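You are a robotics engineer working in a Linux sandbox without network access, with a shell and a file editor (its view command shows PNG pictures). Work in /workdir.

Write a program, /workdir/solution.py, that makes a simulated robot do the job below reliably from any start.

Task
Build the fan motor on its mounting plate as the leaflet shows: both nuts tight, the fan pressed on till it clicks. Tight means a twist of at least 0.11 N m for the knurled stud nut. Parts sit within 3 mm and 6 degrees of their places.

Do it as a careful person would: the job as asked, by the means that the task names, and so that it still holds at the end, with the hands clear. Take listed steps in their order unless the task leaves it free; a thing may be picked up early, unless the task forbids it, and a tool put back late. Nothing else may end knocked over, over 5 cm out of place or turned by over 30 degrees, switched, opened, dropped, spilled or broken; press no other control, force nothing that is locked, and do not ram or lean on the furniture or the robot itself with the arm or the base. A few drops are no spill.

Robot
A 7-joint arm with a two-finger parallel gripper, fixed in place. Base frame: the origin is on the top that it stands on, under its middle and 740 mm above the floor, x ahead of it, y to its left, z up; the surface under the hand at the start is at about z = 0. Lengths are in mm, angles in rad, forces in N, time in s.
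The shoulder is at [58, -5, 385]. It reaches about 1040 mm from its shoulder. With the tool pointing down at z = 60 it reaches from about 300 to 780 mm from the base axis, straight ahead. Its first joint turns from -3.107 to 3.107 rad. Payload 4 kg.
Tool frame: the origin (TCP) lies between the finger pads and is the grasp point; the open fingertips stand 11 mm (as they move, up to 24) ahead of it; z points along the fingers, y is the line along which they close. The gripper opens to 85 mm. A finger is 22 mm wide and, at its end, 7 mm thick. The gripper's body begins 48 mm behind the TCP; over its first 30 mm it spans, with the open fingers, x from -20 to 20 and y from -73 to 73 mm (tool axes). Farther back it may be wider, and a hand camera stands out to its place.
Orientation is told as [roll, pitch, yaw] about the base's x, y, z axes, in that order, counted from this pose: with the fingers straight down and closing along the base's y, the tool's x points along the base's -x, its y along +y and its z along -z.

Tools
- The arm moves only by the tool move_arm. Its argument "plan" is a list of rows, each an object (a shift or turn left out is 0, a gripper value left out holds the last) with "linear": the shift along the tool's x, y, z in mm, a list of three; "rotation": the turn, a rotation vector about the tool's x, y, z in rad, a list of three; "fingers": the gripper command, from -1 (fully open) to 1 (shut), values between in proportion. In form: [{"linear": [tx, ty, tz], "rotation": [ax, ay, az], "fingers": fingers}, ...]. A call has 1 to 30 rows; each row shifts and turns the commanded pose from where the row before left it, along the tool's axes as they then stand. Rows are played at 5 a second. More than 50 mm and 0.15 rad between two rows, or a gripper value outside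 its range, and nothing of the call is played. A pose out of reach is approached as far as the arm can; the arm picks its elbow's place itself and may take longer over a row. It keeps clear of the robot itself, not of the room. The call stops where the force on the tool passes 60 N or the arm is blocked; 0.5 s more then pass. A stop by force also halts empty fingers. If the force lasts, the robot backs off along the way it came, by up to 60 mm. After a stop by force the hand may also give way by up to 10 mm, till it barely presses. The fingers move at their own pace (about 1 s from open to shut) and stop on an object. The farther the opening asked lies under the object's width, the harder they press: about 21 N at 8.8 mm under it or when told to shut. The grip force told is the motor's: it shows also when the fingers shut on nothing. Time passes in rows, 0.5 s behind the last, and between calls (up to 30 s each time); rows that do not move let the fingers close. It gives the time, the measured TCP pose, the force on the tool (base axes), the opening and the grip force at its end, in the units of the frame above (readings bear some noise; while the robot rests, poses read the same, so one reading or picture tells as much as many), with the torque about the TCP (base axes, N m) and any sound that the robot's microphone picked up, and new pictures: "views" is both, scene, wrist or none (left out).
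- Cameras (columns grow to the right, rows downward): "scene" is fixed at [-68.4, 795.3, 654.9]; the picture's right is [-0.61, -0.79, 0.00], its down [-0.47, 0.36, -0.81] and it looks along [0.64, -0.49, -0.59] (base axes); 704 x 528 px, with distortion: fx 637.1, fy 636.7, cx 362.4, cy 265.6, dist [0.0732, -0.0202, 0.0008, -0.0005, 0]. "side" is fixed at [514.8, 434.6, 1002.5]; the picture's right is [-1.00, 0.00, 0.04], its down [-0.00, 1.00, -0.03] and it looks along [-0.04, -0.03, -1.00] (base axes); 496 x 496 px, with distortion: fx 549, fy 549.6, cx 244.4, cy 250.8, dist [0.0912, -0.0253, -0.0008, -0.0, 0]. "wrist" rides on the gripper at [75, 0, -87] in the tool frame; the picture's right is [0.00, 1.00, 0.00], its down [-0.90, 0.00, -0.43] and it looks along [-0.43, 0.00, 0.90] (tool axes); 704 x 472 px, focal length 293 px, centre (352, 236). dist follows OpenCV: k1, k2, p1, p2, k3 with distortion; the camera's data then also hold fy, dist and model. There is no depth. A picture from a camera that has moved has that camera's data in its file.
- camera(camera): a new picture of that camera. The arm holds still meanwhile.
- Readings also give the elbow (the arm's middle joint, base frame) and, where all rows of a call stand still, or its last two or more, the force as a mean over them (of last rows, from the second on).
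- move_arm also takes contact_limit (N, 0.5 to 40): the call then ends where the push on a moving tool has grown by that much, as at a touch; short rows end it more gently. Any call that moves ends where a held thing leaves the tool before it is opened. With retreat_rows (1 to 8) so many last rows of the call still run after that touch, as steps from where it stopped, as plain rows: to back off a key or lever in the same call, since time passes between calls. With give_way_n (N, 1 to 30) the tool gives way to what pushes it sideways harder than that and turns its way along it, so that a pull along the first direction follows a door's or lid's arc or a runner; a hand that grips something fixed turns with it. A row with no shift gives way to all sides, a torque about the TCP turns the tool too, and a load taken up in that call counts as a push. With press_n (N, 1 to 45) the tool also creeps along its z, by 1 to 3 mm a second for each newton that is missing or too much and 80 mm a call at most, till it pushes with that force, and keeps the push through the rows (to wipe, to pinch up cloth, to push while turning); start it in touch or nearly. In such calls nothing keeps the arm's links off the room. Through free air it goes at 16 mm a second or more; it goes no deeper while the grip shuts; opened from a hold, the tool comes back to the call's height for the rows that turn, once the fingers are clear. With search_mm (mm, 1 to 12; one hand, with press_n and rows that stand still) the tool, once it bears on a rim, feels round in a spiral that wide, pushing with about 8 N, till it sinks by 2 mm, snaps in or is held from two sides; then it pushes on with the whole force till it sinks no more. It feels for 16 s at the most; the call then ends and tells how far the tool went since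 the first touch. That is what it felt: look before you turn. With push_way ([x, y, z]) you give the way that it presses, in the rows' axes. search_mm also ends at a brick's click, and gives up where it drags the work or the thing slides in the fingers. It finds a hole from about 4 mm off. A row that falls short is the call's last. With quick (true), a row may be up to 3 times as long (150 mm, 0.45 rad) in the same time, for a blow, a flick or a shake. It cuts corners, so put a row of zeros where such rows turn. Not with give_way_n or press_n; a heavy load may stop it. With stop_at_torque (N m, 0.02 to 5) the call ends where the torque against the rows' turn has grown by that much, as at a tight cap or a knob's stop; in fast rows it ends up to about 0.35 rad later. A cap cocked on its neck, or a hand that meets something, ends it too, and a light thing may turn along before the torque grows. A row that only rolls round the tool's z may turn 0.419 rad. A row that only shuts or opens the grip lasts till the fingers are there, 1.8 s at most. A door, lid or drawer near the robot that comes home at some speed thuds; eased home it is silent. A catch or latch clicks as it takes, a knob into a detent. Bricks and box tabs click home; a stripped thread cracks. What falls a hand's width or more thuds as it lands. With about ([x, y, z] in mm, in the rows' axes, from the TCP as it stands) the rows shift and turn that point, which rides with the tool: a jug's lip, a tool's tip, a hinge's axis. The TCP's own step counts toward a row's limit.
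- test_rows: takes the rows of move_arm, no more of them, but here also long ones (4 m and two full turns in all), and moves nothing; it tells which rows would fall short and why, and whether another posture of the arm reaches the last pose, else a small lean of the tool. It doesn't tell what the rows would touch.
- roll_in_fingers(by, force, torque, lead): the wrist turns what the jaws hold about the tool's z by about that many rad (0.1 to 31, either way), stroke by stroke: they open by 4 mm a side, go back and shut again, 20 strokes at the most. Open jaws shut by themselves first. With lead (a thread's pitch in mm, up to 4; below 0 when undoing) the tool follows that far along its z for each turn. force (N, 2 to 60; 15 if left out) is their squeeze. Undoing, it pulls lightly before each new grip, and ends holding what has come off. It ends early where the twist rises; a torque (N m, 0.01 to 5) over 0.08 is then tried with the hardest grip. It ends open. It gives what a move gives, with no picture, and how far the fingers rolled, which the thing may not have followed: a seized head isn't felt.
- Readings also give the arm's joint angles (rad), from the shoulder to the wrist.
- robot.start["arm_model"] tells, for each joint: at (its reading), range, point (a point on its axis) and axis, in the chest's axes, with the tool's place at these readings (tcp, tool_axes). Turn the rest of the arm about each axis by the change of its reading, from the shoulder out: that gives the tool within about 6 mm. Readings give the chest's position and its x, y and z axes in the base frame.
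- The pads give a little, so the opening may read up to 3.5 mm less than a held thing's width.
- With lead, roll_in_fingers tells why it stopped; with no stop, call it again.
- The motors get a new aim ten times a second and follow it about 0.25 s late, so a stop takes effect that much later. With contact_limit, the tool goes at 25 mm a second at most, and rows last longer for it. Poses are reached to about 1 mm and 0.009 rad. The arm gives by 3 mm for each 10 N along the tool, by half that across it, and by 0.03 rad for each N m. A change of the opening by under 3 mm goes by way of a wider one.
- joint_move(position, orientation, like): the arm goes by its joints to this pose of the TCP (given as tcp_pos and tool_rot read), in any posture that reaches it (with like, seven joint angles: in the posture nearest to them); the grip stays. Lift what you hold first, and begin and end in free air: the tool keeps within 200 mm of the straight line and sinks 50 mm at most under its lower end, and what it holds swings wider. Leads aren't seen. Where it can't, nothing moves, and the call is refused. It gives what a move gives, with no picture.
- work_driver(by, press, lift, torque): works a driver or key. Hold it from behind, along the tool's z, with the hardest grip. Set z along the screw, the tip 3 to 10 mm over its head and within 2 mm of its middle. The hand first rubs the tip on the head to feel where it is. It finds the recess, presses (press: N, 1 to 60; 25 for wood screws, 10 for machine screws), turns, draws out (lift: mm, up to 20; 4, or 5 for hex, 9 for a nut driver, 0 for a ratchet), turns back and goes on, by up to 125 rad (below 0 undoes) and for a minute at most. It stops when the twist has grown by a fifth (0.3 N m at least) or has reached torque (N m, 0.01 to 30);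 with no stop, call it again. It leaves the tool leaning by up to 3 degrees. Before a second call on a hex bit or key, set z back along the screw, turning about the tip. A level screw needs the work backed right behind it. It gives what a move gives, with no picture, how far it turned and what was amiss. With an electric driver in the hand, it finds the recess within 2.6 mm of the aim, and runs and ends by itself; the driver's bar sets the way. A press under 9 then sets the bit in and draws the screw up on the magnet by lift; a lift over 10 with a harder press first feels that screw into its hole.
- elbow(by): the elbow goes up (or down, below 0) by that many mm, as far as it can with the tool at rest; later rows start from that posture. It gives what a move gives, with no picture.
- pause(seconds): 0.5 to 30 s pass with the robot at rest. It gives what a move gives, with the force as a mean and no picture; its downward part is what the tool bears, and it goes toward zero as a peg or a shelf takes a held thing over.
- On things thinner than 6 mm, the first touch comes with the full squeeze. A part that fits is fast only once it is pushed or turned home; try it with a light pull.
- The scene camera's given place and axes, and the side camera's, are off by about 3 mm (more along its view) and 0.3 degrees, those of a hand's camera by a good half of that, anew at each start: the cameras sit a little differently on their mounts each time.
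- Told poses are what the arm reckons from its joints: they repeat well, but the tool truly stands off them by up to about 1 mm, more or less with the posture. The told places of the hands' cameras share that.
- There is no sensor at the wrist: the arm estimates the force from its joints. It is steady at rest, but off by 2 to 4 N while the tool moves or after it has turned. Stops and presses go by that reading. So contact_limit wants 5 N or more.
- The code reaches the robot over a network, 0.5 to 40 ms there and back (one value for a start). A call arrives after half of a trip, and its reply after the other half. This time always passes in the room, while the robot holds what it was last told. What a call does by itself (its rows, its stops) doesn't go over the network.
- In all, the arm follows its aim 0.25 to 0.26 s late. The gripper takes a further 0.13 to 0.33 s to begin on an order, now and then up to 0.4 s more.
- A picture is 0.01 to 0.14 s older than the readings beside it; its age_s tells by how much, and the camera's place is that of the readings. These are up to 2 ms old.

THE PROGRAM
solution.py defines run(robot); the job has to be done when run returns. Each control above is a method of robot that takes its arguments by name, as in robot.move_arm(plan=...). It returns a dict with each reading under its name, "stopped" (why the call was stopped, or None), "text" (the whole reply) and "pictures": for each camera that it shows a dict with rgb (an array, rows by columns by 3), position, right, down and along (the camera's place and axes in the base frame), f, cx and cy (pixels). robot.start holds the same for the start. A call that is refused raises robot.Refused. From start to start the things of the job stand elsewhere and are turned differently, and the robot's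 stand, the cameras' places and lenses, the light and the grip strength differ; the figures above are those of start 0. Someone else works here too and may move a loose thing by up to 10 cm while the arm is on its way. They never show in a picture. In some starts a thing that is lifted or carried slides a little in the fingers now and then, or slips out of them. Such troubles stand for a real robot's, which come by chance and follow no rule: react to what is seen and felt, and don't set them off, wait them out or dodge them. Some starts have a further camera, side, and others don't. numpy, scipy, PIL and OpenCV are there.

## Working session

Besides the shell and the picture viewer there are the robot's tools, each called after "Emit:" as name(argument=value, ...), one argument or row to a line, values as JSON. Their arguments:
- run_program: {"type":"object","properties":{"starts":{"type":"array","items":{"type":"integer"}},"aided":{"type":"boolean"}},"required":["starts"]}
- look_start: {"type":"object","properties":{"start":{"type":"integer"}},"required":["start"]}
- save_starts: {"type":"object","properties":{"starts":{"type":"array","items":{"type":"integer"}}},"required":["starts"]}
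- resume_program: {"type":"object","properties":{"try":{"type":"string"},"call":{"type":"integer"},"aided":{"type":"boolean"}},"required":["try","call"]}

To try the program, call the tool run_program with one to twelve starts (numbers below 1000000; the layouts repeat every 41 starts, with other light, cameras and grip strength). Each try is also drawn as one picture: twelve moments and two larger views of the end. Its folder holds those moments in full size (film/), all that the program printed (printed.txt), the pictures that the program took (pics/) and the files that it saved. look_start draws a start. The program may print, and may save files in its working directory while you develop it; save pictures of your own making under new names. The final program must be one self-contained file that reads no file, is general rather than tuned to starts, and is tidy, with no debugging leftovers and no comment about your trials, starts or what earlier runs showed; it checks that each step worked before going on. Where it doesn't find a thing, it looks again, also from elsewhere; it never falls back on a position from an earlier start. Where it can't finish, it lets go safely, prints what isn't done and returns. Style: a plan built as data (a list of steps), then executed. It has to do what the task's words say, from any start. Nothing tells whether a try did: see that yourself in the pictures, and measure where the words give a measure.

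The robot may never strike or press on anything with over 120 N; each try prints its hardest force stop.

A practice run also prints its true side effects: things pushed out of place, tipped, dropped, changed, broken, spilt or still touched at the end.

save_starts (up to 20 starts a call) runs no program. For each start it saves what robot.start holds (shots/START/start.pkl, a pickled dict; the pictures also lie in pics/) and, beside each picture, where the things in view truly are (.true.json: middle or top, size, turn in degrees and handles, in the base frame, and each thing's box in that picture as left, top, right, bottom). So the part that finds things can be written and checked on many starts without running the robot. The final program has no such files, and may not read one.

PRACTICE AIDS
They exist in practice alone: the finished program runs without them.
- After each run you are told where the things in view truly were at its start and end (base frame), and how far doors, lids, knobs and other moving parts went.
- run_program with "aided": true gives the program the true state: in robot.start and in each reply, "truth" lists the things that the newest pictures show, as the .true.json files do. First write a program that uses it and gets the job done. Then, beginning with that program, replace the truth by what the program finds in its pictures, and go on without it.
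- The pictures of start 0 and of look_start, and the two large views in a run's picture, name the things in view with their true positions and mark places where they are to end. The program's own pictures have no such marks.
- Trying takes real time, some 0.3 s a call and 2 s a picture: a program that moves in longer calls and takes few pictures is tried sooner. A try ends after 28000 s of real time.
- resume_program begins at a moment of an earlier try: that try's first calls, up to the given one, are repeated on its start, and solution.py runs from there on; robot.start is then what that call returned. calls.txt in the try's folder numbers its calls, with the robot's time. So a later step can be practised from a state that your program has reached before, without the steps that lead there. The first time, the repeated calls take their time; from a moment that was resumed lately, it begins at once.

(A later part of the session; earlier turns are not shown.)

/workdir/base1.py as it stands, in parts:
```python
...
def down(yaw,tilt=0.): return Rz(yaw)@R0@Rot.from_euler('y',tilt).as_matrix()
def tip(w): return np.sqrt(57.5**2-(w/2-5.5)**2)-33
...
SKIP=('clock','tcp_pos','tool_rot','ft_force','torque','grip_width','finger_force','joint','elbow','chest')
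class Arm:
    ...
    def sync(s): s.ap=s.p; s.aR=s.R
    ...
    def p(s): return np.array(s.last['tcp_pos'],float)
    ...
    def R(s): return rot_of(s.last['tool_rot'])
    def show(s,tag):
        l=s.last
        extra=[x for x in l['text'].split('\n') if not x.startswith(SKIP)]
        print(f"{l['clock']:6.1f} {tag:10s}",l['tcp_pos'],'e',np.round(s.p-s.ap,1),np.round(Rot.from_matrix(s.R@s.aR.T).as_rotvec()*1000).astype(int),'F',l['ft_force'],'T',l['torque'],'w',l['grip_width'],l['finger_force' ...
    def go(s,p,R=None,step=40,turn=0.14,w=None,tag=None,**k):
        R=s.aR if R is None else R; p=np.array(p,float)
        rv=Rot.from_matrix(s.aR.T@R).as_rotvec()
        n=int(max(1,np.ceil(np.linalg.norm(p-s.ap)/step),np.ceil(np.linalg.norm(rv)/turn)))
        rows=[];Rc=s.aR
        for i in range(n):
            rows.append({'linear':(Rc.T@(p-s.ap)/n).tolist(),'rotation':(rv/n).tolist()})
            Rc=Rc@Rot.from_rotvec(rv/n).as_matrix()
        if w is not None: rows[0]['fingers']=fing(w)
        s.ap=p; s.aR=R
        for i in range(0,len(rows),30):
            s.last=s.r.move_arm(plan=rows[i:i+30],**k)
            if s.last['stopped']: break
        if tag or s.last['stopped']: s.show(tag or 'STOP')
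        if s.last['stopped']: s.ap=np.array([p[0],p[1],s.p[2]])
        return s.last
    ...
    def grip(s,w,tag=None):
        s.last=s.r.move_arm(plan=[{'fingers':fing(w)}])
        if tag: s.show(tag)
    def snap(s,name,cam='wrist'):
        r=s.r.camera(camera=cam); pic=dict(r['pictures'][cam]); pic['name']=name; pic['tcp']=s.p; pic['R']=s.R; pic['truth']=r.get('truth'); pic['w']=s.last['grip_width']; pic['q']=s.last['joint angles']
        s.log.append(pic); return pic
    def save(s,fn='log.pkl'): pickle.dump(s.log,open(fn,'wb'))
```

Emit:
resume_program(
  try="006_start0",
  call=185,
  aided=true,
)

```text
start 0: the program ran to its end; ended at 307 s after 41 calls; force stops 0; side effects: none; picture: runs/007_start0/film.png
truly, at the start (base frame, mm): bearing bracket middle [712.0, 361.0, 19.0], turned 162.0 degrees; bearing bracket middle [613.0, 393.0, 19.0], turned 162.0 degrees; stud spacer middle [305.0, 256.0, 15.0], turned 164.0 degrees; stud spacer middle [265.0, 267.0, 15.0], turned 164.0 degrees; stud spacer middle [318.0, 301.0, 15.0], turned 164.0 degrees; stud spacer middle [278.0, 312.0, 15.0], turned 164.0 degrees; laminated motor frame middle [683.0, 276.0, 17.0], turned 162.0 degrees; field coil middle [587.0, 306.0, 24.0], turned 168.0 degrees; rotor middle [203.0, 398.0, 63.0], turned 164.0 degrees; knurled stud nut middle [325.0, 361.0, 14.0], turned 164.0 degrees; knurled stud nut middle [275.0, 376.0, 14.0], turned 164.0 degrees; fan middle [186.0, 312.0, 21.0], turned 164.0 degrees; motor leaflet middle [444.0, 63.0, 133.0], turned -178.0 degrees; motor mounting plate middle [440.0, 320.0, 52.0], turned 180.0 degrees; core board middle [646.0, 324.0, 8.0], turned 162.0 degrees
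truly, at the end (base frame, mm): bearing bracket middle [441.0, 304.0, 84.0], turned 180.0 degrees; bearing bracket middle [441.0, 304.0, 30.0], turned -180.0 degrees; stud spacer middle [411.0, 304.0, 41.0], turned 168.0 degrees; stud spacer middle [411.0, 304.0, 73.0], turned 162.0 degrees; stud spacer middle [469.0, 304.0, 41.0], turned 167.0 degrees; stud spacer middle [469.0, 304.0, 73.0], turned 166.0 degrees; laminated motor frame middle [440.0, 320.0, 57.0], turned 180.0 degrees; field coil middle [441.0, 346.0, 57.0], turned 180.0 degrees; rotor middle [440.0, 304.0, 73.0], turned 163.0 degrees; knurled stud nut middle [411.0, 304.0, 98.0], turned 170.0 degrees; knurled stud nut middle [275.0, 376.0, 14.0], turned 164.0 degrees; fan middle [186.0, 312.0, 21.0], turned 164.0 degrees; motor mounting plate middle [440.0, 320.0, 52.0], turned 180.0 degrees; rotor board middle [244.0, 331.0, 12.0], turned 164.0 degrees; motor leaflet middle [444.0, 63.0, 133.0], turned -178.0 degrees; core board middle [646.0, 324.0, 8.0], turned 162.0 degrees
  0.3 -0.6] [-2  5 -3] F [0.6, -0.5, 0.6] T [0.14, 0.17, -0.1] w 38.1 0.1 
 218.2 shut       [708.3, 362.3, 37.7] e [ 0.   0.1 -0.5] [-2  5 -3] F [0.9, -0.2, 0.9] T [0.14, 0.2, -0.11] w 24.1 21.0 ['mean force: [0.79, -0.37, 0.85]']
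 225.5 hover      [437.3, 304.6, 151.6] e [ 1.2  0.6 -0.6] [-2 -1  2] F [0.8, -1.8, 1.0] T [0.44, 0.15, -0.07] w 24.1 21.1 
[([442.0, 305.0, 133.0], -180.0, 0)]
 227.5 enter      [437.3, 303.6, 143.5] e [ 1.2 -0.4 -1.7] [-2 -1  0] F [0.7, -0.7, 0.0] T [0.18, 0.16, -0.16] w 24.1 21.1 
 229.2 slide      [437.1, 304.6, 127.6] e [ 1.   0.6 -1.6] [-2 -1  2] F [1.6, 0.5, 0.3] T [0.0, 0.3, 0.05] w 24.1 21.0 
 230.9 enter2     [436.6, 304.0, 121.9] e [ 0.5  0.  -1.3] [-2 -1  0] F [-1.2, -0.2, -1.0] T [0.05, -0.2, -0.12] w 24.1 21.3 
 232.6 slide      [436.4, 304.1, 105.2] e [ 0.3  0.1 -1. ] [-2 -1  0] F [0.1, -1.8, 0.7] T [0.25, 0.03, 0.16] w 24.1 20.3 
 234.1 seat       [436.4, 304.1, 102.4] e [0.3 0.1 1.2] [-2  1  0] F [0.1, 0.0, 4.0] T [-0.15, 0.26, 0.0] w 24.1 20.8 
[([440.0, 304.0, 84.0], -180.0, 0)]
 241.3 at         [325.9, 360.5, 34.0] e [ 0.9 -0.5 -0.9] [-3 -2 -2] F [0.7, -0.1, 0.0] T [0.04, 0.19, 0.19] w 30.3 0.1 
 242.7 shut       [326.0, 360.4, 34.1] e [ 1.  -0.6 -0.8] [-3 -2 -2] F [0.6, -0.1, 0.1] T [0.04, 0.22, 0.16] w 15.9 20.6 ['mean force: [0.66, -0.02, 0.08]']
 248.8 hover      [411.2, 303.8, 132.4] e [ 0.2 -0.2 -1.5] [-3 -2 -2] F [0.6, 0.4, 0.9] T [-0.04, 0.13, 0.11] w 15.9 20.9 
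[([410.0, 304.0, 113.0], 164.0, 0)]
 250.1 z103       [411.2, 303.7, 128.9] e [ 0.2 -0.3 -1. ] [-3 -2 -2] F [0.0, -0.9, -0.6] T [0.14, -0.06, -0.05] w 15.9 21.4 
 251.0 z101       [411.2, 303.9, 126.6] e [ 0.2 -0.1 -1.3] [-3 -2 -2] F [0.0, -0.3, -0.8] T [-0.01, -0.08, 0.09] w 15.9 21.3 
 251.9 z99        [411.3, 303.6, 124.1] e [ 0.3 -0.4 -1.8] [-3 -2 -2] F [-0.1, 0.0, 0.4] T [-0.04, 0.01, 0.0] w 15.9 20.4 
 252.8 z97        [411.4, 303.7, 123.1] e [ 0.4 -0.3 -0.8] [-3 -2 -2] F [1.0, 0.0, 0.4] T [0.07, 0.12, 0.03] w 15.9 20.5 
[([411.0, 304.0, 103.0], 164.0, 0)]
 275.1 roll       [410.9, 303.7, 122.2] e [-0.1 -0.3 -1.7] [   -2     0 -3137] F [-5.5, 3.5, -6.6] T [-0.36, -0.56, -0.07] w 25.2 0.2 ['mean force: [-5.53, 3.36, -6.63]', 'fingers rolled: 6.283', 'strokes: 3']
[([411.0, 304.0, 99.0], 168.0, 0)]
 306.8 roll       [410.7, 303.7, 120.8] e [-0.3 -0.3 -3.1] [   -8    -8 -3133] F [-5.0, 2.8, -6.5] T [-0.14, -0.47, -0.16] w 24.8 0.1 ['mean force: [-5.06, 2.74, -6.5]', 'fingers rolled: 6.283', 'strokes: 4']
[([411.0, 304.0, 98.0], 170.0, 0)]
```

```bash
cd /workdir; tail -3 runs/007_start0/calls.txt; cat base1.py > solution.py; cat >> solution.py <<'E'
def run(robot):
    a=Arm(robot)
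    try: job(a,robot)
    finally: a.save()
def tr(p,n): print([(t['centre'],t['yaw'],t['tilt']) for t in p['truth'] if n in t['name'] and t['centre'][2]>50])
def job(a,robot):
    M=np.array([440,304.])
    for i in range(8):
        a.last=robot.roll_in_fingers(by=6.28,lead=0.8,torque=0.16); a.show('roll'); print(a.last['joint angles']); p=a.snap('n_roll'); tr(p,'nut')
        if a.last['fingers rolled']<6: break
    print([t for t in p['truth'] if 'nut' in t['name']], a.last['stopped'])
    a.sync()
    a.go(a.p,down(-np.pi/2),tag='across'); a.snap('across'); a.snap('sc','scene')
E
```

```text
224 275.1 s camera
225 306.8 s roll_in_fingers
226 306.8 s camera
```

Emit:
resume_program(
  try="007_start0",
  call=226,
  aided=true,
)

```text
start 0: the program ran to its end; ended at 516 s after 15 calls; force stops 0; side effects: motor rotor is still touched; picture: runs/008_start0/film.png
truly, at the start (base frame, mm): bearing bracket middle [712.0, 361.0, 19.0], turned 162.0 degrees; bearing bracket middle [613.0, 393.0, 19.0], turned 162.0 degrees; stud spacer middle [305.0, 256.0, 15.0], turned 164.0 degrees; stud spacer middle [265.0, 267.0, 15.0], turned 164.0 degrees; stud spacer middle [318.0, 301.0, 15.0], turned 164.0 degrees; stud spacer middle [278.0, 312.0, 15.0], turned 164.0 degrees; laminated motor frame middle [683.0, 276.0, 17.0], turned 162.0 degrees; field coil middle [587.0, 306.0, 24.0], turned 168.0 degrees; rotor middle [203.0, 398.0, 63.0], turned 164.0 degrees; knurled stud nut middle [325.0, 361.0, 14.0], turned 164.0 degrees; knurled stud nut middle [275.0, 376.0, 14.0], turned 164.0 degrees; fan middle [186.0, 312.0, 21.0], turned 164.0 degrees; motor leaflet middle [444.0, 63.0, 133.0], turned -178.0 degrees; motor mounting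 plate middle [440.0, 320.0, 52.0], turned 180.0 degrees; core board middle [646.0, 324.0, 8.0], turned 162.0 degrees
truly, at the end (base frame, mm): bearing bracket middle [440.0, 303.0, 84.0], turned 180.0 degrees; bearing bracket middle [440.0, 303.0, 30.0], turned 180.0 degrees; stud spacer middle [411.0, 304.0, 41.0], turned 168.0 degrees; stud spacer middle [411.0, 304.0, 73.0], turned 162.0 degrees; stud spacer middle [469.0, 304.0, 73.0], turned 166.0 degrees; laminated motor frame middle [440.0, 320.0, 57.0], turned 180.0 degrees; field coil middle [441.0, 346.0, 57.0], turned 180.0 degrees; rotor middle [440.0, 303.0, 73.0], turned 160.0 degrees; knurled stud nut middle [411.0, 304.0, 94.0], turned -155.0 degrees; knurled stud nut middle [275.0, 376.0, 14.0], turned 164.0 degrees; fan middle [186.0, 312.0, 21.0], turned 164.0 degrees; motor mounting plate middle [440.0, 320.0, 52.0], turned 180.0 degrees; rotor board middle [244.0, 331.0, 12.0], turned 164.0 degrees; motor leaflet middle [444.0, 63.0, 133.0], turned -178.0 degrees; core board middle [646.0, 324.0, 8.0], turned 162.0 degrees
 338.8 roll       [410.8, 304.0, 119.4] e [-0.1  0.2 -1.4] [-6 -3 -2] F [-5.7, 3.2, -6.3] T [-0.27, -0.62, -0.14] w 24.8 0.1 ['mean force: [-5.81, 3.22, -6.26]', 'fingers rolled: 6.283', 'strokes: 4']
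[0.752, 0.761, 0.056, 1.785, -0.059, 0.604, -0.654]
[([411.0, 304.0, 97.0], 172.0, 0)]
 370.8 roll       [410.5, 303.8, 118.3] e [-0.4  0.  -2.5] [-2 -1 -3] F [-5.6, 2.9, -7.5] T [-0.26, -0.47, -0.18] w 24.8 0.1 ['mean force: [-5.77, 2.89, -7.44]', 'fingers rolled: 6.283', 'strokes: 4']
[0.752, 0.763, 0.058, 1.789, -0.066, 0.6, -0.649]
[([411.0, 304.0, 96.0], 173.0, 0)]
 402.7 roll       [411.1, 304.0, 117.5] e [ 0.2  0.2 -3.3] [-11  -2 -10] F [-5.7, 3.5, -7.4] T [-0.25, -0.38, -0.05] w 24.8 0.0 ['mean force: [-5.75, 3.43, -7.57]', 'fingers rolled: 6.283', 'strokes: 4']
[0.763, 0.766, 0.07, 1.782, -0.068, 0.607, -0.658]
[([411.0, 304.0, 95.0], 173.0, 0)]
 434.7 roll       [411.1, 304.0, 116.5] e [ 0.2  0.2 -4.3] [-11  -8  -9] F [-5.7, 2.7, -6.9] T [-0.32, -0.64, -0.05] w 24.8 0.1 ['mean force: [-5.74, 2.79, -6.84]', 'fingers rolled: 6.283', 'strokes: 4']
[0.768, 0.766, 0.072, 1.787, -0.063, 0.597, -0.663]
[([411.0, 304.0, 95.0], 174.0, 0)]
 467.9 roll       [410.7, 304.0, 115.6] e [-0.2  0.2 -5.2] [ -9 -19 -14] F [-5.9, 3.3, -8.0] T [-0.37, -0.63, -0.05] w 24.1 0.1 ['mean force: [-6.03, 3.32, -7.96]', 'fingers rolled: 6.283', 'strokes: 4']
[0.775, 0.764, 0.077, 1.798, -0.063, 0.579, -0.672]
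[([411.0, 304.0, 94.0], -151.0, 0)]
 514.3 roll       [410.4, 302.8, 116.1] e [-0.5 -1.  -4.7] [  -7    1 1196] F [-5.0, 2.3, -5.3] T [-0.27, -0.43, -0.11] w 24.8 0.1 ['mean force: [-4.9, 2.35, -5.42]', 'fingers rolled: 3.805', 'strokes: 6', 'stopped: the twist at the wrist rose to the torque asked for']
[0.562, 0.785, -0.239, 1.787, 0.321, 0.613, 0.204]
[([411.0, 304.0, 94.0], -155.0, 0)]
[{'name': 'knurled stud nut', 'centre': [411.0, 304.0, 94.0], 'size': [16.0, 16.0, 12.0], 'yaw': -155.0, 'tilt': 0, 'foot_top_z': [88.0, 100.0]}, {'name': 'knurled stud nut', 'centre': [275.0, 376.0, 14.0], 'size': [16.0, 16.0, 12.0], 'yaw': 164.0, 'tilt': 0, 'foot_top_z': [8.0, 20.0]}] the twist at the wrist rose to the torque asked for
 515.5 across     [410.6, 302.9, 116.4] e [0.2 0.1 0.3] [-2  2  0] F [-4.2, 2.6, -6.0] T [-0.28, -0.42, -0.25] w 24.8 0.0
```

```bash
cd /workdir; tail -1 runs/008_start0/calls.txt; cat base1.py > solution.py; cat >> solution.py <<'E'
def run(robot):
    a=Arm(robot)
    try: job(a,robot)
    finally: a.save()
def tr(p,n): print([(t['centre'],t['yaw'],t['tilt']) for t in p['truth'] if n in t['name'] and t['centre'][2]>50])
def job(a,robot):
    M=np.array([440,304.])
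    a.go(a.p,down(0)); a.z(180)
    h=10.5+24.4-8
    a.go([275,376,180],down(0),w=30); a.z(55); a.z(8+h,step=5,tag='at',contact_limit=10); a.snap('n_pre'); a.grip(0,'shut'); a.snap('n_shut')
    a.z(55,step=5); a.z(170); a.go([*(M+[29,0]),170]); a.z(104+h+8); a.z(104+h+3,step=5,tag='hover'); tr(a.snap('n_hover'),'nut')
    for z in (99,97,96,95,94,93,92): 
        a.z(z+h,step=1,tag=f'z{z}',contact_limit=10)
    tr(a.snap('n_on'),'nut')
    z=94+h
    for i in range(38):
        z=max(z-0.2,88+h)
        a.go([*a.ap[:2],z],down(-0.785),turn=0.4)
        l=a.last; e=a.p-a.ap; r=Rot.from_matrix(a.R@a.aR.T).as_rotvec()[2]
        t=''
        if i<3 or i>24: t=[(t['centre'][2],t['yaw']) for t in a.snap('x')['truth'] if 'nut' in t['name'] and t['centre'][0]>450]
        print(i,l['clock'],e.round(1),round(r,3),l['ft_force'],l['torque'][2],l.get('sound'),t)
        a.grip(21); a.go(a.ap,down(0.785),turn=0.4); a.grip(0)
    a.go(a.ap,down(0),turn=0.1,stop_at_torque=0.15,tag='tq')
    a.grip(21); a.go(a.ap,down(0)); a.z(190); a.snap('n_done')
    h=24+24.4-8
    a.go([186,312,190],w=30); a.z(70); a.z(8+h,step=3,tag='at',contact_limit=8); a.snap('f_pre'); a.grip(0,'shut'); a.snap('f_shut')
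    a.z(80,step=5); a.z(190); a.go([*M,190]); a.z(126+h+3,step=5,tag='hover'); tr(a.snap('f_hover'),'fan')
    for z in range(124,100,-2):
        a.z(z+h,step=1,tag=f'z{z}')
        if a.last['ft_force'][2]>35: break
    tr(a.snap('f_on'),'fan')
E
```

```text
241 515.5 s camera
```

Emit:
resume_program(
  try="008_start0",
  call=241,
  aided=true,
)

```text
start 0: the program ran to its end; ended at 800 s after 219 calls; force stops 0; side effects: none; picture: runs/009_start0/film.png
truly, at the start (base frame, mm): bearing bracket middle [712.0, 361.0, 19.0], turned 162.0 degrees; bearing bracket middle [613.0, 393.0, 19.0], turned 162.0 degrees; stud spacer middle [305.0, 256.0, 15.0], turned 164.0 degrees; stud spacer middle [265.0, 267.0, 15.0], turned 164.0 degrees; stud spacer middle [318.0, 301.0, 15.0], turned 164.0 degrees; stud spacer middle [278.0, 312.0, 15.0], turned 164.0 degrees; laminated motor frame middle [683.0, 276.0, 17.0], turned 162.0 degrees; field coil middle [587.0, 306.0, 24.0], turned 168.0 degrees; rotor middle [203.0, 398.0, 63.0], turned 164.0 degrees; knurled stud nut middle [325.0, 361.0, 14.0], turned 164.0 degrees; knurled stud nut middle [275.0, 376.0, 14.0], turned 164.0 degrees; fan middle [186.0, 312.0, 21.0], turned 164.0 degrees; motor leaflet middle [444.0, 63.0, 133.0], turned -178.0 degrees; motor mounting plate middle [440.0, 320.0, 52.0], turned 180.0 degrees; core board middle [646.0, 324.0, 8.0], turned 162.0 degrees
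truly, at the end (base frame, mm): bearing bracket middle [440.0, 304.0, 84.0], turned -180.0 degrees; bearing bracket middle [440.0, 303.0, 30.0], turned 180.0 degrees; stud spacer middle [411.0, 304.0, 41.0], turned 168.0 degrees; stud spacer middle [410.0, 304.0, 73.0], turned 163.0 degrees; stud spacer middle [469.0, 304.0, 73.0], turned 167.0 degrees; laminated motor frame middle [441.0, 320.0, 57.0], turned -180.0 degrees; field coil middle [441.0, 346.0, 57.0], turned 180.0 degrees; rotor middle [440.0, 303.0, 73.0], turned 160.0 degrees; knurled stud nut middle [411.0, 304.0, 94.0], turned -158.0 degrees; knurled stud nut middle [469.0, 304.0, 94.0], turned 110.0 degrees; fan middle [186.0, 312.0, 21.0], turned 164.0 degrees; motor mounting plate middle [440.0, 320.0, 52.0], turned 180.0 degrees; motor leaflet middle [444.0, 59.0, 133.0], turned -177.0 degrees; core board middle [646.0, 324.0, 8.0], turned 162.0 degrees; rotor board middle [244.0, 331.0, 12.0], turned 164.0 degrees
. ] 0.007 [-1.0, -0.3, 2.6] 0.12 None [(94.0, 115.0)]
35 749.6 [ 1.  -1.5 -3.1] 0.005 [-1.8, -0.1, 2.8] 0.03 None [(94.0, 114.0)]
36 755.9 [ 1.1 -1.5 -3. ] 0.007 [-1.5, -1.8, 3.3] -0.04 None [(94.0, 113.0)]
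37 762.2 [ 0.8 -1.7 -3.1] 0.001 [-1.6, -1.3, 3.6] -0.08 None [(94.0, 110.0)]
 767.9 tq         [468.8, 303.5, 111.7] e [-0.2 -0.5 -3.2] [  1  -4 698] F [0.1, 0.4, -0.1] T [0.0, 0.12, 0.2] w 15.9 20.8 ['stopped in row 3: the torque grew by the amount asked; the commanded pose is now the measured one']
 780.2 at         [249.9, 129.9, 98.9] e [  63.9 -182.1   50.5] [ -5  14 696] F [1.1, 0.2, 0.3] T [0.04, 0.0, -0.21] w 30.0 0.0 
 781.7 shut       [249.8, 129.9, 98.9] e [  63.8 -182.1   50.5] [ -5  14 696] F [0.9, 0.3, 0.1] T [0.01, -0.03, -0.17] w 0.0 16.5 ['mean force: [0.95, 0.22, 0.24]']
 788.2 hover      [448.5, 286.3, 218.0] e [  8.5 -17.7  48.6] [ -1   7 696] F [0.3, -0.1, 0.0] T [0.05, 0.0, 0.0] w 0.0 16.2 
[]
 789.7 z124       [448.2, 286.3, 213.1] e [  8.2 -17.7  48.7] [ -1   7 696] F [-0.2, -0.2, 0.4] T [0.01, -0.07, -0.03] w 0.0 16.6 
 790.6 z122       [448.3, 286.0, 211.2] e [  8.3 -18.   48.8] [ -1   7 696] F [0.3, 0.1, -0.3] T [-0.02, -0.03, -0.09] w 0.0 16.9 
 791.6 z120       [448.6, 286.1, 209.6] e [  8.6 -17.9  49.2] [ -1   7 696] F [0.8, -0.1, -1.2] T [0.11, 0.02, -0.04] w 0.0 16.3 
 792.5 z118       [448.3, 286.0, 207.6] e [  8.3 -18.   49.2] [ -1   7 696] F [0.6, -0.4, -1.4] T [0.18, 0.0, -0.1] w 0.0 16.3 
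 793.4 z116       [448.4, 286.3, 205.3] e [  8.4 -17.7  48.9] [ -1   7 696] F [0.6, -0.2, -1.0] T [0.24, -0.05, -0.05] w 0.0 16.0 
 794.3 z114       [448.7, 286.1, 203.2] e [  8.7 -17.9  48.8] [ -1   7 696] F [0.2, -0.6, -1.2] T [0.28, -0.14, -0.02] w 0.0 16.2 
 795.2 z112       [448.5, 286.4, 201.1] e [  8.5 -17.6  48.7] [ -1   7 696] F [0.4, -0.9, -0.8] T [0.33, -0.15, -0.02] w 0.0 16.5 
 796.1 z110       [448.9, 286.2, 198.9] e [  8.9 -17.8  48.5] [ -1   7 696] F [-0.3, -0.1, -0.1] T [0.3, -0.22, -0.05] w 0.0 16.8 
 797.0 z108       [448.7, 286.2, 197.7] e [  8.7 -17.8  49.3] [ -1   7 696] F [-0.3, -0.6, -0.1] T [0.32, -0.26, -0.07] w 0.0 16.4 
 798.0 z106       [448.7, 286.3, 195.3] e [  8.7 -17.7  48.9] [ -1   7 696] F [-1.2, 0.3, -0.1] T [0.16, -0.29, -0.1] w 0.0 16.5 
 798.9 z104       [448.3, 285.8, 193.4] e [  8.3 -18.2  49. ] [ -1   7 696] F [0.0, 0.1, 0.2] T [0.06, -0.18, -0.06] w 0.0 16.9 
 799.8 z102       [448.2, 286.4, 191.3] e [  8.2 -17.6  48.9] [ -1   7 696] F [0.3, 0.4, 0.2] T [-0.04, -0.12, -0.12] w 0.0 17.0 
[]
```

```bash
cd /workdir; sed "s/\['mean force[^]]*\]'\]//" runs/009_start0/printed.txt | head -56 | cut -c1-200
```

```text
 523.6 at         [274.4, 376.1, 34.8] e [-0.6  0.1 -0.1] [ 0  0 -2] F [0.1, 0.3, 0.6] T [0.01, -0.05, 0.02] w 30.0 0.1 
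 524.8 shut       [274.7, 375.7, 34.5] e [-0.3 -0.3 -0.4] [ 0  0 -2] F [-0.1, 0.4, 0.9] T [-0.03, -0.05, 0.11] w 15.9 20.7 
 530.7 hover      [468.4, 303.5, 133.8] e [-0.6 -0.5 -0.1] [ 2 -2 -2] F [0.2, -0.3, 1.0] T [0.13, -0.13, 0.09] w 15.9 20.6 
[([411.0, 304.0, 94.0], -155.0, 0), ([469.0, 304.0, 113.0], 165.0, 0)]
 532.8 z99        [468.5, 303.3, 125.7] e [-0.5 -0.7 -0.2] [ 0  0 -2] F [-0.8, 0.6, -1.1] T [-0.19, -0.27, 0.05] w 15.9 20.9 
 533.8 z97        [468.4, 303.1, 123.0] e [-0.6 -0.9 -0.9] [ 0  0 -2] F [0.2, 0.1, -0.3] T [-0.02, 0.04, -0.11] w 15.5 20.6 
 534.5 z96        [468.5, 303.1, 123.2] e [-0.5 -0.9  0.3] [ 2  0 -2] F [0.1, 0.3, -0.5] T [-0.01, 0.0, -0.01] w 15.5 20.8 
 535.2 z95        [468.4, 303.2, 122.3] e [-0.6 -0.8  0.4] [ 0  0 -2] F [0.2, 0.2, -0.1] T [0.04, 0.12, 0.0] w 15.5 20.3 
 535.9 z94        [468.4, 303.2, 121.3] e [-0.6 -0.8  0.4] [ 2 -2 -2] F [0.3, 0.1, 0.8] T [0.03, -0.07, 0.06] w 15.5 20.8 
 536.6 z93        [468.8, 303.8, 119.1] e [-0.2 -0.2 -0.8] [ 2  0 -2] F [0.6, 1.3, -1.8] T [-0.09, 0.04, -0.04] w 15.5 20.8 
 537.3 z92        [468.8, 303.8, 119.1] e [-0.2 -0.2  0.2] [ 2  0 -2] F [0.1, 0.1, -0.2] T [0.0, -0.02, -0.02] w 15.5 21.4 
[([411.0, 304.0, 94.0], -155.0, 0), ([469.0, 304.0, 99.0], 167.0, 0)]
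0 538.4 [-0.2 -0.2 -1.7] 0.001 [-0.7, 1.9, -6.8] 0.02 None [(99.0, 122.0)]
1 544.8 [-0.4 -0.5 -0.3] -0.001 [-0.7, 0.2, -3.6] 0.15 None [(98.0, 34.0)]
2 550.6 [-0.3 -0.6 -1. ] -0.002 [-2.1, 0.7, -3.0] -0.04 None [(98.0, -56.0)]
3 556.2 [-0.2 -0.6 -1. ] 0.0 [-2.3, -0.1, -2.0] -0.14 None 
4 562.3 [-0.2 -0.6 -1.1] -0.004 [-3.1, 0.2, -2.9] 0.02 None 
5 567.9 [-0.7 -0.1 -1.1] -0.006 [-1.2, 0.6, -3.4] 0.14 None 
6 574.5 [-0.4 -0.1 -0.2] -0.009 [-1.1, -2.1, 1.0] 0.12 None 
7 581.2 [-0.3 -0.4 -1.7] -0.002 [-1.8, 0.8, -1.9] 0.07 None 
8 587.2 [-0.2 -0.6 -1.7] -0.005 [-1.8, 1.8, -2.2] -0.06 None 
9 593.2 [-0.5 -0.3 -1.7] 0.001 [-2.3, 0.6, -2.8] 0.03 None 
10 599.2 [-0.5 -0.3 -1.7] -0.002 [-2.6, 0.3, -3.0] -0.05 None 
11 605.4 [-0.3 -0.7 -2.3] 0.002 [-3.0, -0.2, -2.2] 0.03 None 
12 611.4 [-0.3 -0.7 -1.8] -0.006 [-3.9, -0.8, -0.4] -0.03 None 
13 617.4 [-0.8 -0.1 -2.9] 0.001 [-2.0, 1.8, -3.0] 0.02 None 
14 623.0 [-0.1 -0.5 -2.8] -0.004 [-1.5, 0.5, -2.4] 0.05 None 
15 629.0 [-0.1 -0.7 -2.8] -0.006 [-0.9, -0.2, -2.9] -0.02 None 
16 634.7 [-0.1 -0.4 -3.5] -0.006 [-2.3, 0.8, -2.7] 0.07 None 
17 640.7 [-0.4 -0.4 -3.7] -0.004 [-1.7, 0.0, -2.9] 0.03 None 
18 646.5 [-0.3 -0.4 -3.7] -0.0 [-2.0, 0.7, -2.7] -0.1 None 
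19 652.4 [-0.5 -0.3 -3.7] -0.005 [-2.7, 0.9, -2.5] 0.07 None 
20 658.4 [-0.6  0.  -3.5] 0.001 [-4.2, 1.9, -1.7] 0.07 None 
21 664.3 [-0.2 -0.3 -4. ] -0.002 [-1.9, 0.3, -3.1] -0.03 None 
22 670.1 [ 0.3 -0.7 -4.1] -0.002 [-1.6, 1.8, -2.9] -0.11 None 
23 675.9 [-0.1 -0.4 -4.1] 0.0 [-2.6, 0.1, -2.0] -0.08 None 
24 681.7 [ 0.7 -1.  -3.8] -0.001 [-1.4, -1.1, 0.6] 0.17 None 
25 687.7 [ 0.8 -1.2 -3.8] -0.002 [-2.1, -0.8, 0.5] 0.04 None [(94.0, 133.0)]
26 693.4 [ 1.1 -1.8 -3.5] 0.001 [-1.2, -1.4, 2.5] 0.02 None [(94.0, 128.0)]
27 699.3 [ 0.9 -1.4 -3.5] 0.003 [-1.8, 0.2, 2.6] 0.08 None [(94.0, 125.0)]
28 705.6 [ 0.9 -1.6 -3.2] 0.005 [-2.6, -0.8, 2.1] -0.02 None [(94.0, 123.0)]
29 711.8 [ 1.2 -1.6 -3. ] 0.003 [-1.5, -0.2, 2.4] 0.09 None [(94.0, 122.0)]
30 718.3 [ 1.4 -1.9 -3.1] 0.003 [-1.9, -1.9, 3.3] 0.11 None [(94.0, 120.0)]
31 724.4 [ 1.2 -1.9 -3. ] 0.006 [-2.0, 0.1, 2.3] 0.09 None [(94.0, 118.0)]
32 730.5 [ 0.6 -1.4 -3.2] 0.01 [-2.8, 0.0, 1.9] 0.16 None [(94.0, 117.0)]
33 737.5 [ 1.2 -1.7 -3.1] 0.008 [-2.1, -0.6, 2.4] 0.06 None [(94.0, 117.0)]
34 743.6 [ 1.1 -1.5 -3. ] 0.007 [-1.0, -0.3, 2.6] 0.12 None [(94.0, 115.0)]
35 749.6 [ 1.  -1.5 -3.1] 0.005 [-1.8, -0.1, 2.8] 0.03 None [(94.0, 114.0)]
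36 755.9 [ 1.1 -1.5 -3. ] 0.007 [-1.5, -1.8, 3.3] -0.04 None [(94.0, 113.0)]
37 762.2 [ 0.8 -1.7 -3.1] 0.001 [-1.6, -1.3, 3.6] -0.08 None [(94.0, 110.0)]
 767.9 tq         [468.8, 303.5, 111.7] e [-0.2 -0.5 -3.2] [  1  -4 698] F [0.1, 0.4, -0.1] T [0.0, 0.12, 0.2] w 15.9 20.8 ['stopped in row 3: the torque grew by the amount asked; the commanded pose i
 780.2 at         [249.9, 129.9, 98.9] e [  63.9 -182.1   50.5] [ -5  14 696] F [1.1, 0.2, 0.3] T [0.04, 0.0, -0.21] w 30.0 0.0 
 781.7 shut       [249.8, 129.9, 98.9] e [  63.8 -182.1   50.5] [ -5  14 696] F [0.9, 0.3, 0.1] T [0.01, -0.03, -0.17] w 0.0 16.5 
 788.2 hover      [448.5, 286.3, 218.0] e [  8.5 -17.7  48.6] [ -1   7 696] F [0.3, -0.1, 0.0] T [0.05, 0.0, 0.0] w 0.0 16.2 
[]
 789.7 z124       [448.2, 286.3, 213.1] e [  8.2 -17.7  48.7] [ -1   7 696] F [-0.2, -0.2, 0.4] T [0.01, -0.07, -0.03] w 0.0 16.6 
```

```bash
cd /workdir; for r in runs/00[5-9]*; do echo $r $(stat -c %y $r/solution.py $r/pics/000_wrist.png $r/log.pkl $r/film.png | cut -c12-19); done; ls -l --time-style=full-iso runs/009_start0/pics/*wrist.png | awk '{print substr($7,1,8),$9}' | sed 's/runs.*pics.//' | tr '\n' ' '
sed -i "s/if s.last\['stopped'\]: s.ap=np.array(\[p\[0\],p\[1\],s.p\[2\]\])/if s.last['stopped']: s.sync()/" base1.py
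cat base1.py > solution.py; cat >> solution.py <<'E'
def run(robot):
    a=Arm(robot)
    try: job(a,robot)
    finally: a.save()
def tr(p,n): print([(t['centre'],t['yaw'],t['tilt']) for t in p['truth'] if n in t['name'] and t['centre'][2]>50])
def job(a,robot):
    M=np.array([440,304.]); t0=time.time()
    a.show_=a.show; a.show=lambda t:None if t=='STOP' else a.show_(t)
    def probe(tag,p,n):
        for thr in (0.08,0.12,0.16,0.2,0.25,0.3,0.36):
            out=[]
            for k in range(n):
                a.grip(21); a.sync(); a.go(p,down(0.2+0.2*k),turn=0.4); 
                a.go(p,down(0.1+0.2*k),turn=0.4); a.grip(0); t1=a.last['torque'][2]
                l=a.go(p,down(-0.2+0.2*k),turn=0.05,stop_at_torque=thr)
                out.append((l['stopped'][11:17] if l['stopped'] else '-',round(l['torque'][2]-t1,2)))
            print(tag,thr,out,l.get('sound'))
            if all(o[0]=='-' for o in out): break
    a.go(a.p,down(0))
    probe('tight',[411,304,115.5],3); tr(a.snap('x'),'nut')
    a.grip(21); a.go(a.p,down(0)); a.z(180); print('t',time.time()-t0,a.last['clock'])
    h=10.5+24.4-8
    a.go([275,376,180],down(0),w=30); a.z(55); a.z(8+h,step=5,contact_limit=10); a.grip(0)
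    a.z(55,step=5); a.z(170); a.go([*(M+[29,0]),170]); a.z(104+h+8); a.z(104+h+3,step=5); a.z(95+h,step=1)
    for z in (93,92,91,90,89): 
        a.z(z+h,step=1,tag=f'z{z}',contact_limit=10)
    tr(a.snap('n_on'),'nut')
    a.z(93+h); a.go(a.ap,down(-0.78))
    probe('free',[469,304,93+h],3)
    a.grip(21); a.go(a.ap,down(0)); a.z(190); print('t',time.time()-t0,a.last['clock'])
    h=24+24.4-8
    a.go([186,312,190],w=30); a.z(70); a.z(8+h,step=3,tag='at',contact_limit=8); a.snap('f_pre'); a.grip(0,'shut'); a.snap('f_shut')
    a.z(80,step=5); a.z(190); a.go([*M,190]); a.z(126+h+3,step=5,tag='hover'); tr(a.snap('f_hover'),'fan')
    for z in range(124,98,-2):
        l=a.z(z+h,step=1); print(z,round(a.p[2]-h,1),l['ft_force'],[x for x in l['text'].split('\n') if not x.startswith(SKIP)])
        if a.last['ft_force'][2]>35: break
    tr(a.snap('f_on'),'fan'); print(l.keys())
    a.z(a.p[2]); a.grip(30); a.z(200); tr(a.snap('f_done'),'fan')
E
```

```text
runs/005_start0 21:18:17 00:00:00 21:19:47 00:00:00
runs/006_start0 21:22:53 00:00:00 21:27:42 00:00:00
runs/007_start0 21:32:16 21:38:15 00:00:00
runs/008_start0 21:40:14 21:50:23 00:00:00
runs/009_start0 21:53:11 22:11:24 00:00:00
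00:00:00 292_wrist.png 00:00:00 294_wrist.png 00:00:00 300_wrist.png 00:00:00 308_wrist.png 00:00:00 310_wrist.png 00:00:00 316_wrist.png 00:00:00 321_wrist.png 00:00:00 418_wrist.png 00:00:00 423_wrist.png 00:00:00 428_wrist.png 00:00:00 434_wrist.png 00:00:00 439_wrist.png 00:00:00 444_wrist.png 00:00:00 449_wrist.png 00:00:00 454_wrist.png 00:00:00 459_wrist.png 00:00:00 465_wrist.png 00:00:00 470_wrist.png 00:00:00 475_wrist.png 00:00:00 480_wrist.png 00:00:00 488_wrist.png 00:00:00 492_wrist.png 00:00:00 494_wrist.png 00:00:00 500_wrist.png 00:00:00 513_wrist.png stat: cannot statx 'runs/007_start0/pics/000_wrist.png': No such file or directory
stat: cannot statx 'runs/008_start0/pics/000_wrist.png': No such file or directory
stat: cannot statx 'runs/009_start0/pics/000_wrist.png': No such file or directory
```

Emit:
resume_program(
  try="008_start0",
  call=241,
  aided=true,
)

```text
start 0: the program ran to its end; ended at 765 s after 220 calls; force stops 0; side effects: none; picture: runs/010_start0/film.png
truly, at the start (base frame, mm): bearing bracket middle [712.0, 361.0, 19.0], turned 162.0 degrees; bearing bracket middle [613.0, 393.0, 19.0], turned 162.0 degrees; stud spacer middle [305.0, 256.0, 15.0], turned 164.0 degrees; stud spacer middle [265.0, 267.0, 15.0], turned 164.0 degrees; stud spacer middle [318.0, 301.0, 15.0], turned 164.0 degrees; stud spacer middle [278.0, 312.0, 15.0], turned 164.0 degrees; laminated motor frame middle [683.0, 276.0, 17.0], turned 162.0 degrees; field coil middle [587.0, 306.0, 24.0], turned 168.0 degrees; rotor middle [203.0, 398.0, 63.0], turned 164.0 degrees; knurled stud nut middle [325.0, 361.0, 14.0], turned 164.0 degrees; knurled stud nut middle [275.0, 376.0, 14.0], turned 164.0 degrees; fan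 middle [186.0, 312.0, 21.0], turned 164.0 degrees; motor leaflet middle [444.0, 63.0, 133.0], turned -178.0 degrees; motor mounting plate middle [440.0, 320.0, 52.0], turned 180.0 degrees; core board middle [646.0, 324.0, 8.0], turned 162.0 degrees
truly, at the end (base frame, mm): bearing bracket middle [440.0, 304.0, 84.0], turned -180.0 degrees; bearing bracket middle [440.0, 303.0, 30.0], turned -180.0 degrees; stud spacer middle [411.0, 304.0, 41.0], turned 168.0 degrees; stud spacer middle [411.0, 304.0, 73.0], turned 162.0 degrees; stud spacer middle [469.0, 305.0, 73.0], turned 166.0 degrees; laminated motor frame middle [441.0, 320.0, 57.0], turned -180.0 degrees; field coil middle [441.0, 346.0, 57.0], turned 180.0 degrees; rotor middle [440.0, 303.0, 73.0], turned 160.0 degrees; knurled stud nut middle [411.0, 304.0, 94.0], turned -159.0 degrees; knurled stud nut middle [469.0, 304.0, 98.0], turned -59.0 degrees; fan middle [438.0, 304.0, 127.0], turned 170.0 degrees; motor mounting plate middle [440.0, 320.0, 52.0], turned -180.0 degrees; motor leaflet middle [444.0, 63.0, 133.0], turned -178.0 degrees; rotor board middle [244.0, 331.0, 12.0], turned 164.0 degrees; core board middle [646.0, 324.0, 8.0], turned 162.0 degrees
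ght 0.16 [('-', -0.11), ('row 4:', 0.01), ('row 3:', 0.27)] None
tight 0.2 [('-', -0.27), ('row 4:', 0.02), ('row 3:', 0.11)] None
tight 0.25 [('row 3:', 0.17), ('-', -0.02), ('row 6:', 0.14)] None
tight 0.3 [('-', -0.24), ('row 3:', 0.41), ('-', -0.33)] None
tight 0.36 [('-', 0.36), ('-', -0.06), ('-', -0.01)] None
[([411.0, 304.0, 94.0], -159.0, 0)]
t 173.85494017601013 640.7
 656.0 z93        [469.3, 303.7, 119.8] e [ 0.3 -0.3 -0.1] [ 3 -2  5] F [-0.5, 0.3, 0.1] T [-0.13, 0.02, 0.13] w 15.9 20.3 
 656.7 z92        [469.3, 303.7, 119.8] e [ 0.3 -0.3  0.9] [ 3 -2  3] F [-0.4, -0.7, 2.1] T [0.0, 0.05, -0.02] w 15.9 20.8 
 657.4 z91        [469.3, 303.7, 119.8] e [ 0.3 -0.3  1.9] [ 3 -3  3] F [-0.8, -0.5, 4.3] T [-0.07, 0.05, -0.01] w 15.9 20.6 
 658.1 z90        [469.3, 303.7, 119.8] e [ 0.3 -0.3  2.9] [ 3 -3  3] F [-1.6, -1.2, 6.3] T [-0.05, 0.04, -0.01] w 15.9 20.6 
 658.8 z89        [469.3, 303.8, 119.8] e [ 0.3 -0.2  3.9] [ 3 -3  3] F [-2.0, -1.8, 8.3] T [-0.09, 0.02, -0.02] w 15.9 20.3 
[([411.0, 304.0, 94.0], -159.0, 0), ([469.0, 304.0, 99.0], 165.0, 0)]
free 0.08 [('-', -0.03), ('row 5:', 0.13), ('-', -0.01)] None
free 0.12 [('-', -0.16), ('row 4:', 0.17), ('-', 0.06)] None
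free 0.16 [('-', -0.07), ('row 7:', 0.2), ('-', -0.22)] None
free 0.2 [('-', -0.02), ('-', 0.02), ('-', 0.16)] None
t 284.61429595947266 736.0
 741.5 at         [185.9, 313.3, 48.6] e [-0.1  1.3  0.2] [ 2  2 -5] F [-0.6, 1.1, -0.9] T [-0.1, -0.11, -0.02] w 30.0 0.0 
 742.6 shut       [185.8, 313.2, 48.5] e [-0.2  1.2  0.1] [ 2  2 -5] F [-0.7, 1.0, -0.8] T [-0.1, -0.1, -0.06] w 17.8 20.8 ['mean force: [-0.56, 0.93, -0.68]']
 749.3 hover      [439.8, 304.8, 169.0] e [-0.2  0.8 -0.4] [ 2  2 -5] F [0.1, 1.0, -0.2] T [-0.11, 0.09, -0.06] w 17.8 20.8 
[([440.0, 305.0, 142.0], 165.0, 0)]
124 126.1 [0.1, 1.0, 4.5] []
122 126.0 [0.0, 0.9, 8.4] []
120 126.0 [-0.2, 0.4, 11.6] []
118 125.3 [-0.3, 0.0, 13.1] []
116 124.2 [0.8, 0.7, 15.3] []
114 122.0 [1.5, -0.6, 7.9] []
112 116.9 [0.9, -1.5, 10.0] []
110 116.2 [0.0, -1.6, 11.7] []
108 115.6 [-0.5, -1.9, 13.7] []
106 114.6 [-2.2, -2.0, 14.8] []
104 111.6 [-2.4, -1.8, 13.6] []
102 111.2 [-2.9, -2.9, 16.8] []
100 110.7 [-2.8, -1.6, 19.6] []
[([440.0, 305.0, 127.0], 168.0, 6)]
dict_keys(['stopped', 'text', 'clock', 'tcp_pos', 'tool_rot', 'ft_force', 'torque', 'grip_width', 'finger_force', 'joint angles', 'elbow', "joints allow a turn about the tool's z of", 'chest position', 'chest axes', 'truth', 'pictures'])
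[([438.0, 304.0, 127.0], 170.0, 0)]
```

```bash
cd /workdir; sed "s/\['mean force[^]]*\]'\]//" runs/010_start0/printed.txt | head -24 | cut -c1-200
```

```text
tight 0.08 [('row 2:', -0.03), ('row 2:', -0.09), ('row 2:', 0.22)] None
tight 0.12 [('-', -0.14), ('row 7:', -0.11), ('row 3:', 0.04)] None
tight 0.16 [('-', -0.11), ('row 4:', 0.01), ('row 3:', 0.27)] None
tight 0.2 [('-', -0.27), ('row 4:', 0.02), ('row 3:', 0.11)] None
tight 0.25 [('row 3:', 0.17), ('-', -0.02), ('row 6:', 0.14)] None
tight 0.3 [('-', -0.24), ('row 3:', 0.41), ('-', -0.33)] None
tight 0.36 [('-', 0.36), ('-', -0.06), ('-', -0.01)] None
[([411.0, 304.0, 94.0], -159.0, 0)]
t 173.85494017601013 640.7
 656.0 z93        [469.3, 303.7, 119.8] e [ 0.3 -0.3 -0.1] [ 3 -2  5] F [-0.5, 0.3, 0.1] T [-0.13, 0.02, 0.13] w 15.9 20.3 
 656.7 z92        [469.3, 303.7, 119.8] e [ 0.3 -0.3  0.9] [ 3 -2  3] F [-0.4, -0.7, 2.1] T [0.0, 0.05, -0.02] w 15.9 20.8 
 657.4 z91        [469.3, 303.7, 119.8] e [ 0.3 -0.3  1.9] [ 3 -3  3] F [-0.8, -0.5, 4.3] T [-0.07, 0.05, -0.01] w 15.9 20.6 
 658.1 z90        [469.3, 303.7, 119.8] e [ 0.3 -0.3  2.9] [ 3 -3  3] F [-1.6, -1.2, 6.3] T [-0.05, 0.04, -0.01] w 15.9 20.6 
 658.8 z89        [469.3, 303.8, 119.8] e [ 0.3 -0.2  3.9] [ 3 -3  3] F [-2.0, -1.8, 8.3] T [-0.09, 0.02, -0.02] w 15.9 20.3 
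[([411.0, 304.0, 94.0], -159.0, 0), ([469.0, 304.0, 99.0], 165.0, 0)]
free 0.08 [('-', -0.03), ('row 5:', 0.13), ('-', -0.01)] None
free 0.12 [('-', -0.16), ('row 4:', 0.17), ('-', 0.06)] None
free 0.16 [('-', -0.07), ('row 7:', 0.2), ('-', -0.22)] None
free 0.2 [('-', -0.02), ('-', 0.02), ('-', 0.16)] None
t 284.61429595947266 736.0
 741.5 at         [185.9, 313.3, 48.6] e [-0.1  1.3  0.2] [ 2  2 -5] F [-0.6, 1.1, -0.9] T [-0.1, -0.11, -0.02] w 30.0 0.0 
 742.6 shut       [185.8, 313.2, 48.5] e [-0.2  1.2  0.1] [ 2  2 -5] F [-0.7, 1.0, -0.8] T [-0.1, -0.1, -0.06] w 17.8 20.8 
 749.3 hover      [439.8, 304.8, 169.0] e [-0.2  0.8 -0.4] [ 2  2 -5] F [0.1, 1.0, -0.2] T [-0.11, 0.09, -0.06] w 17.8 20.8 
[([440.0, 305.0, 142.0], 165.0, 0)]
```

```bash
cd /workdir
cat base1.py > solution.py; cat >> solution.py <<'E'
def run(robot):
    a=Arm(robot)
    try: job(a,robot)
    finally: a.save()
def tr(p,n): print([(t['centre'],t['yaw'],t['tilt']) for t in p['truth'] if n in t['name'] and t['centre'][2]>50])
def job(a,robot):
    M=np.array([440,304.]); t0=time.time()
    a.show_=a.show; a.show=lambda t:None if t=='STOP' else a.show_(t)
    p=[411,304,116]
    for k in range(4):
        a.grip(21); a.sync(); y=0.1*k; a.go(p,down(y+.1),turn=0.4); a.go(p,down(y)); out=[a.last['torque'][2]]; a.grip(0); out.append(a.last['torque'][2]); out.append('|'); q=[a.last['joint angles'][6]]
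        for d in (0.01,0.01,0.02,0.04):
            y-=d; l=a.go(p,down(y)); out.append(l['torque'][2]); q.append(l['joint angles'][6])
        out.append('|')
        for i in range(2): out.append(robot.pause(seconds=0.5)['torque'][2])
        F=a.last['ft_force']
        a.grip(21); out+=['|',a.last['torque'][2],robot.pause(seconds=0.5)['torque'][2]]
        print(out,q,F)
    a.sync(); a.go(a.p,down(0)); a.z(190)
    h=23+24.4-8
    a.go([188,311,190],w=30); a.z(70); a.z(8+h,step=3,tag='at',contact_limit=8); a.snap('f_pre'); a.grip(0,'shut'); a.snap('f_shut')
    a.z(80,step=5); a.z(190); a.go([*M,190]); a.z(126+h+3,step=5,tag='hover'); tr(a.snap('f_hover'),'fan')
    for z in range(124,108,-2):
        l=a.z(z+h,step=1); print(z,round(a.p[2]-h,1),l['ft_force'],[x for x in l['text'].split('\n') if not x.startswith(SKIP)])
    tr(a.snap('f_on'),'fan')
    a.z(a.p[2]); a.grip(30); a.z(190); tr(a.snap('f_rest'),'fan'); a.grip(0)
    h=24.2+26; a.z(118+h,step=5)
    for z in range(114,84,-2):
        l=a.z(z+h,step=1); print(z,round(a.p[2]-h,1),l['ft_force'],l['grip_width'],[x for x in l['text'].split('\n') if not x.startswith(SKIP)])
        if a.last['ft_force'][2]>45: break
    a.z(200,w=60); tr(a.snap('f_done'),'fan')
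E
```

```text
(no output)
```

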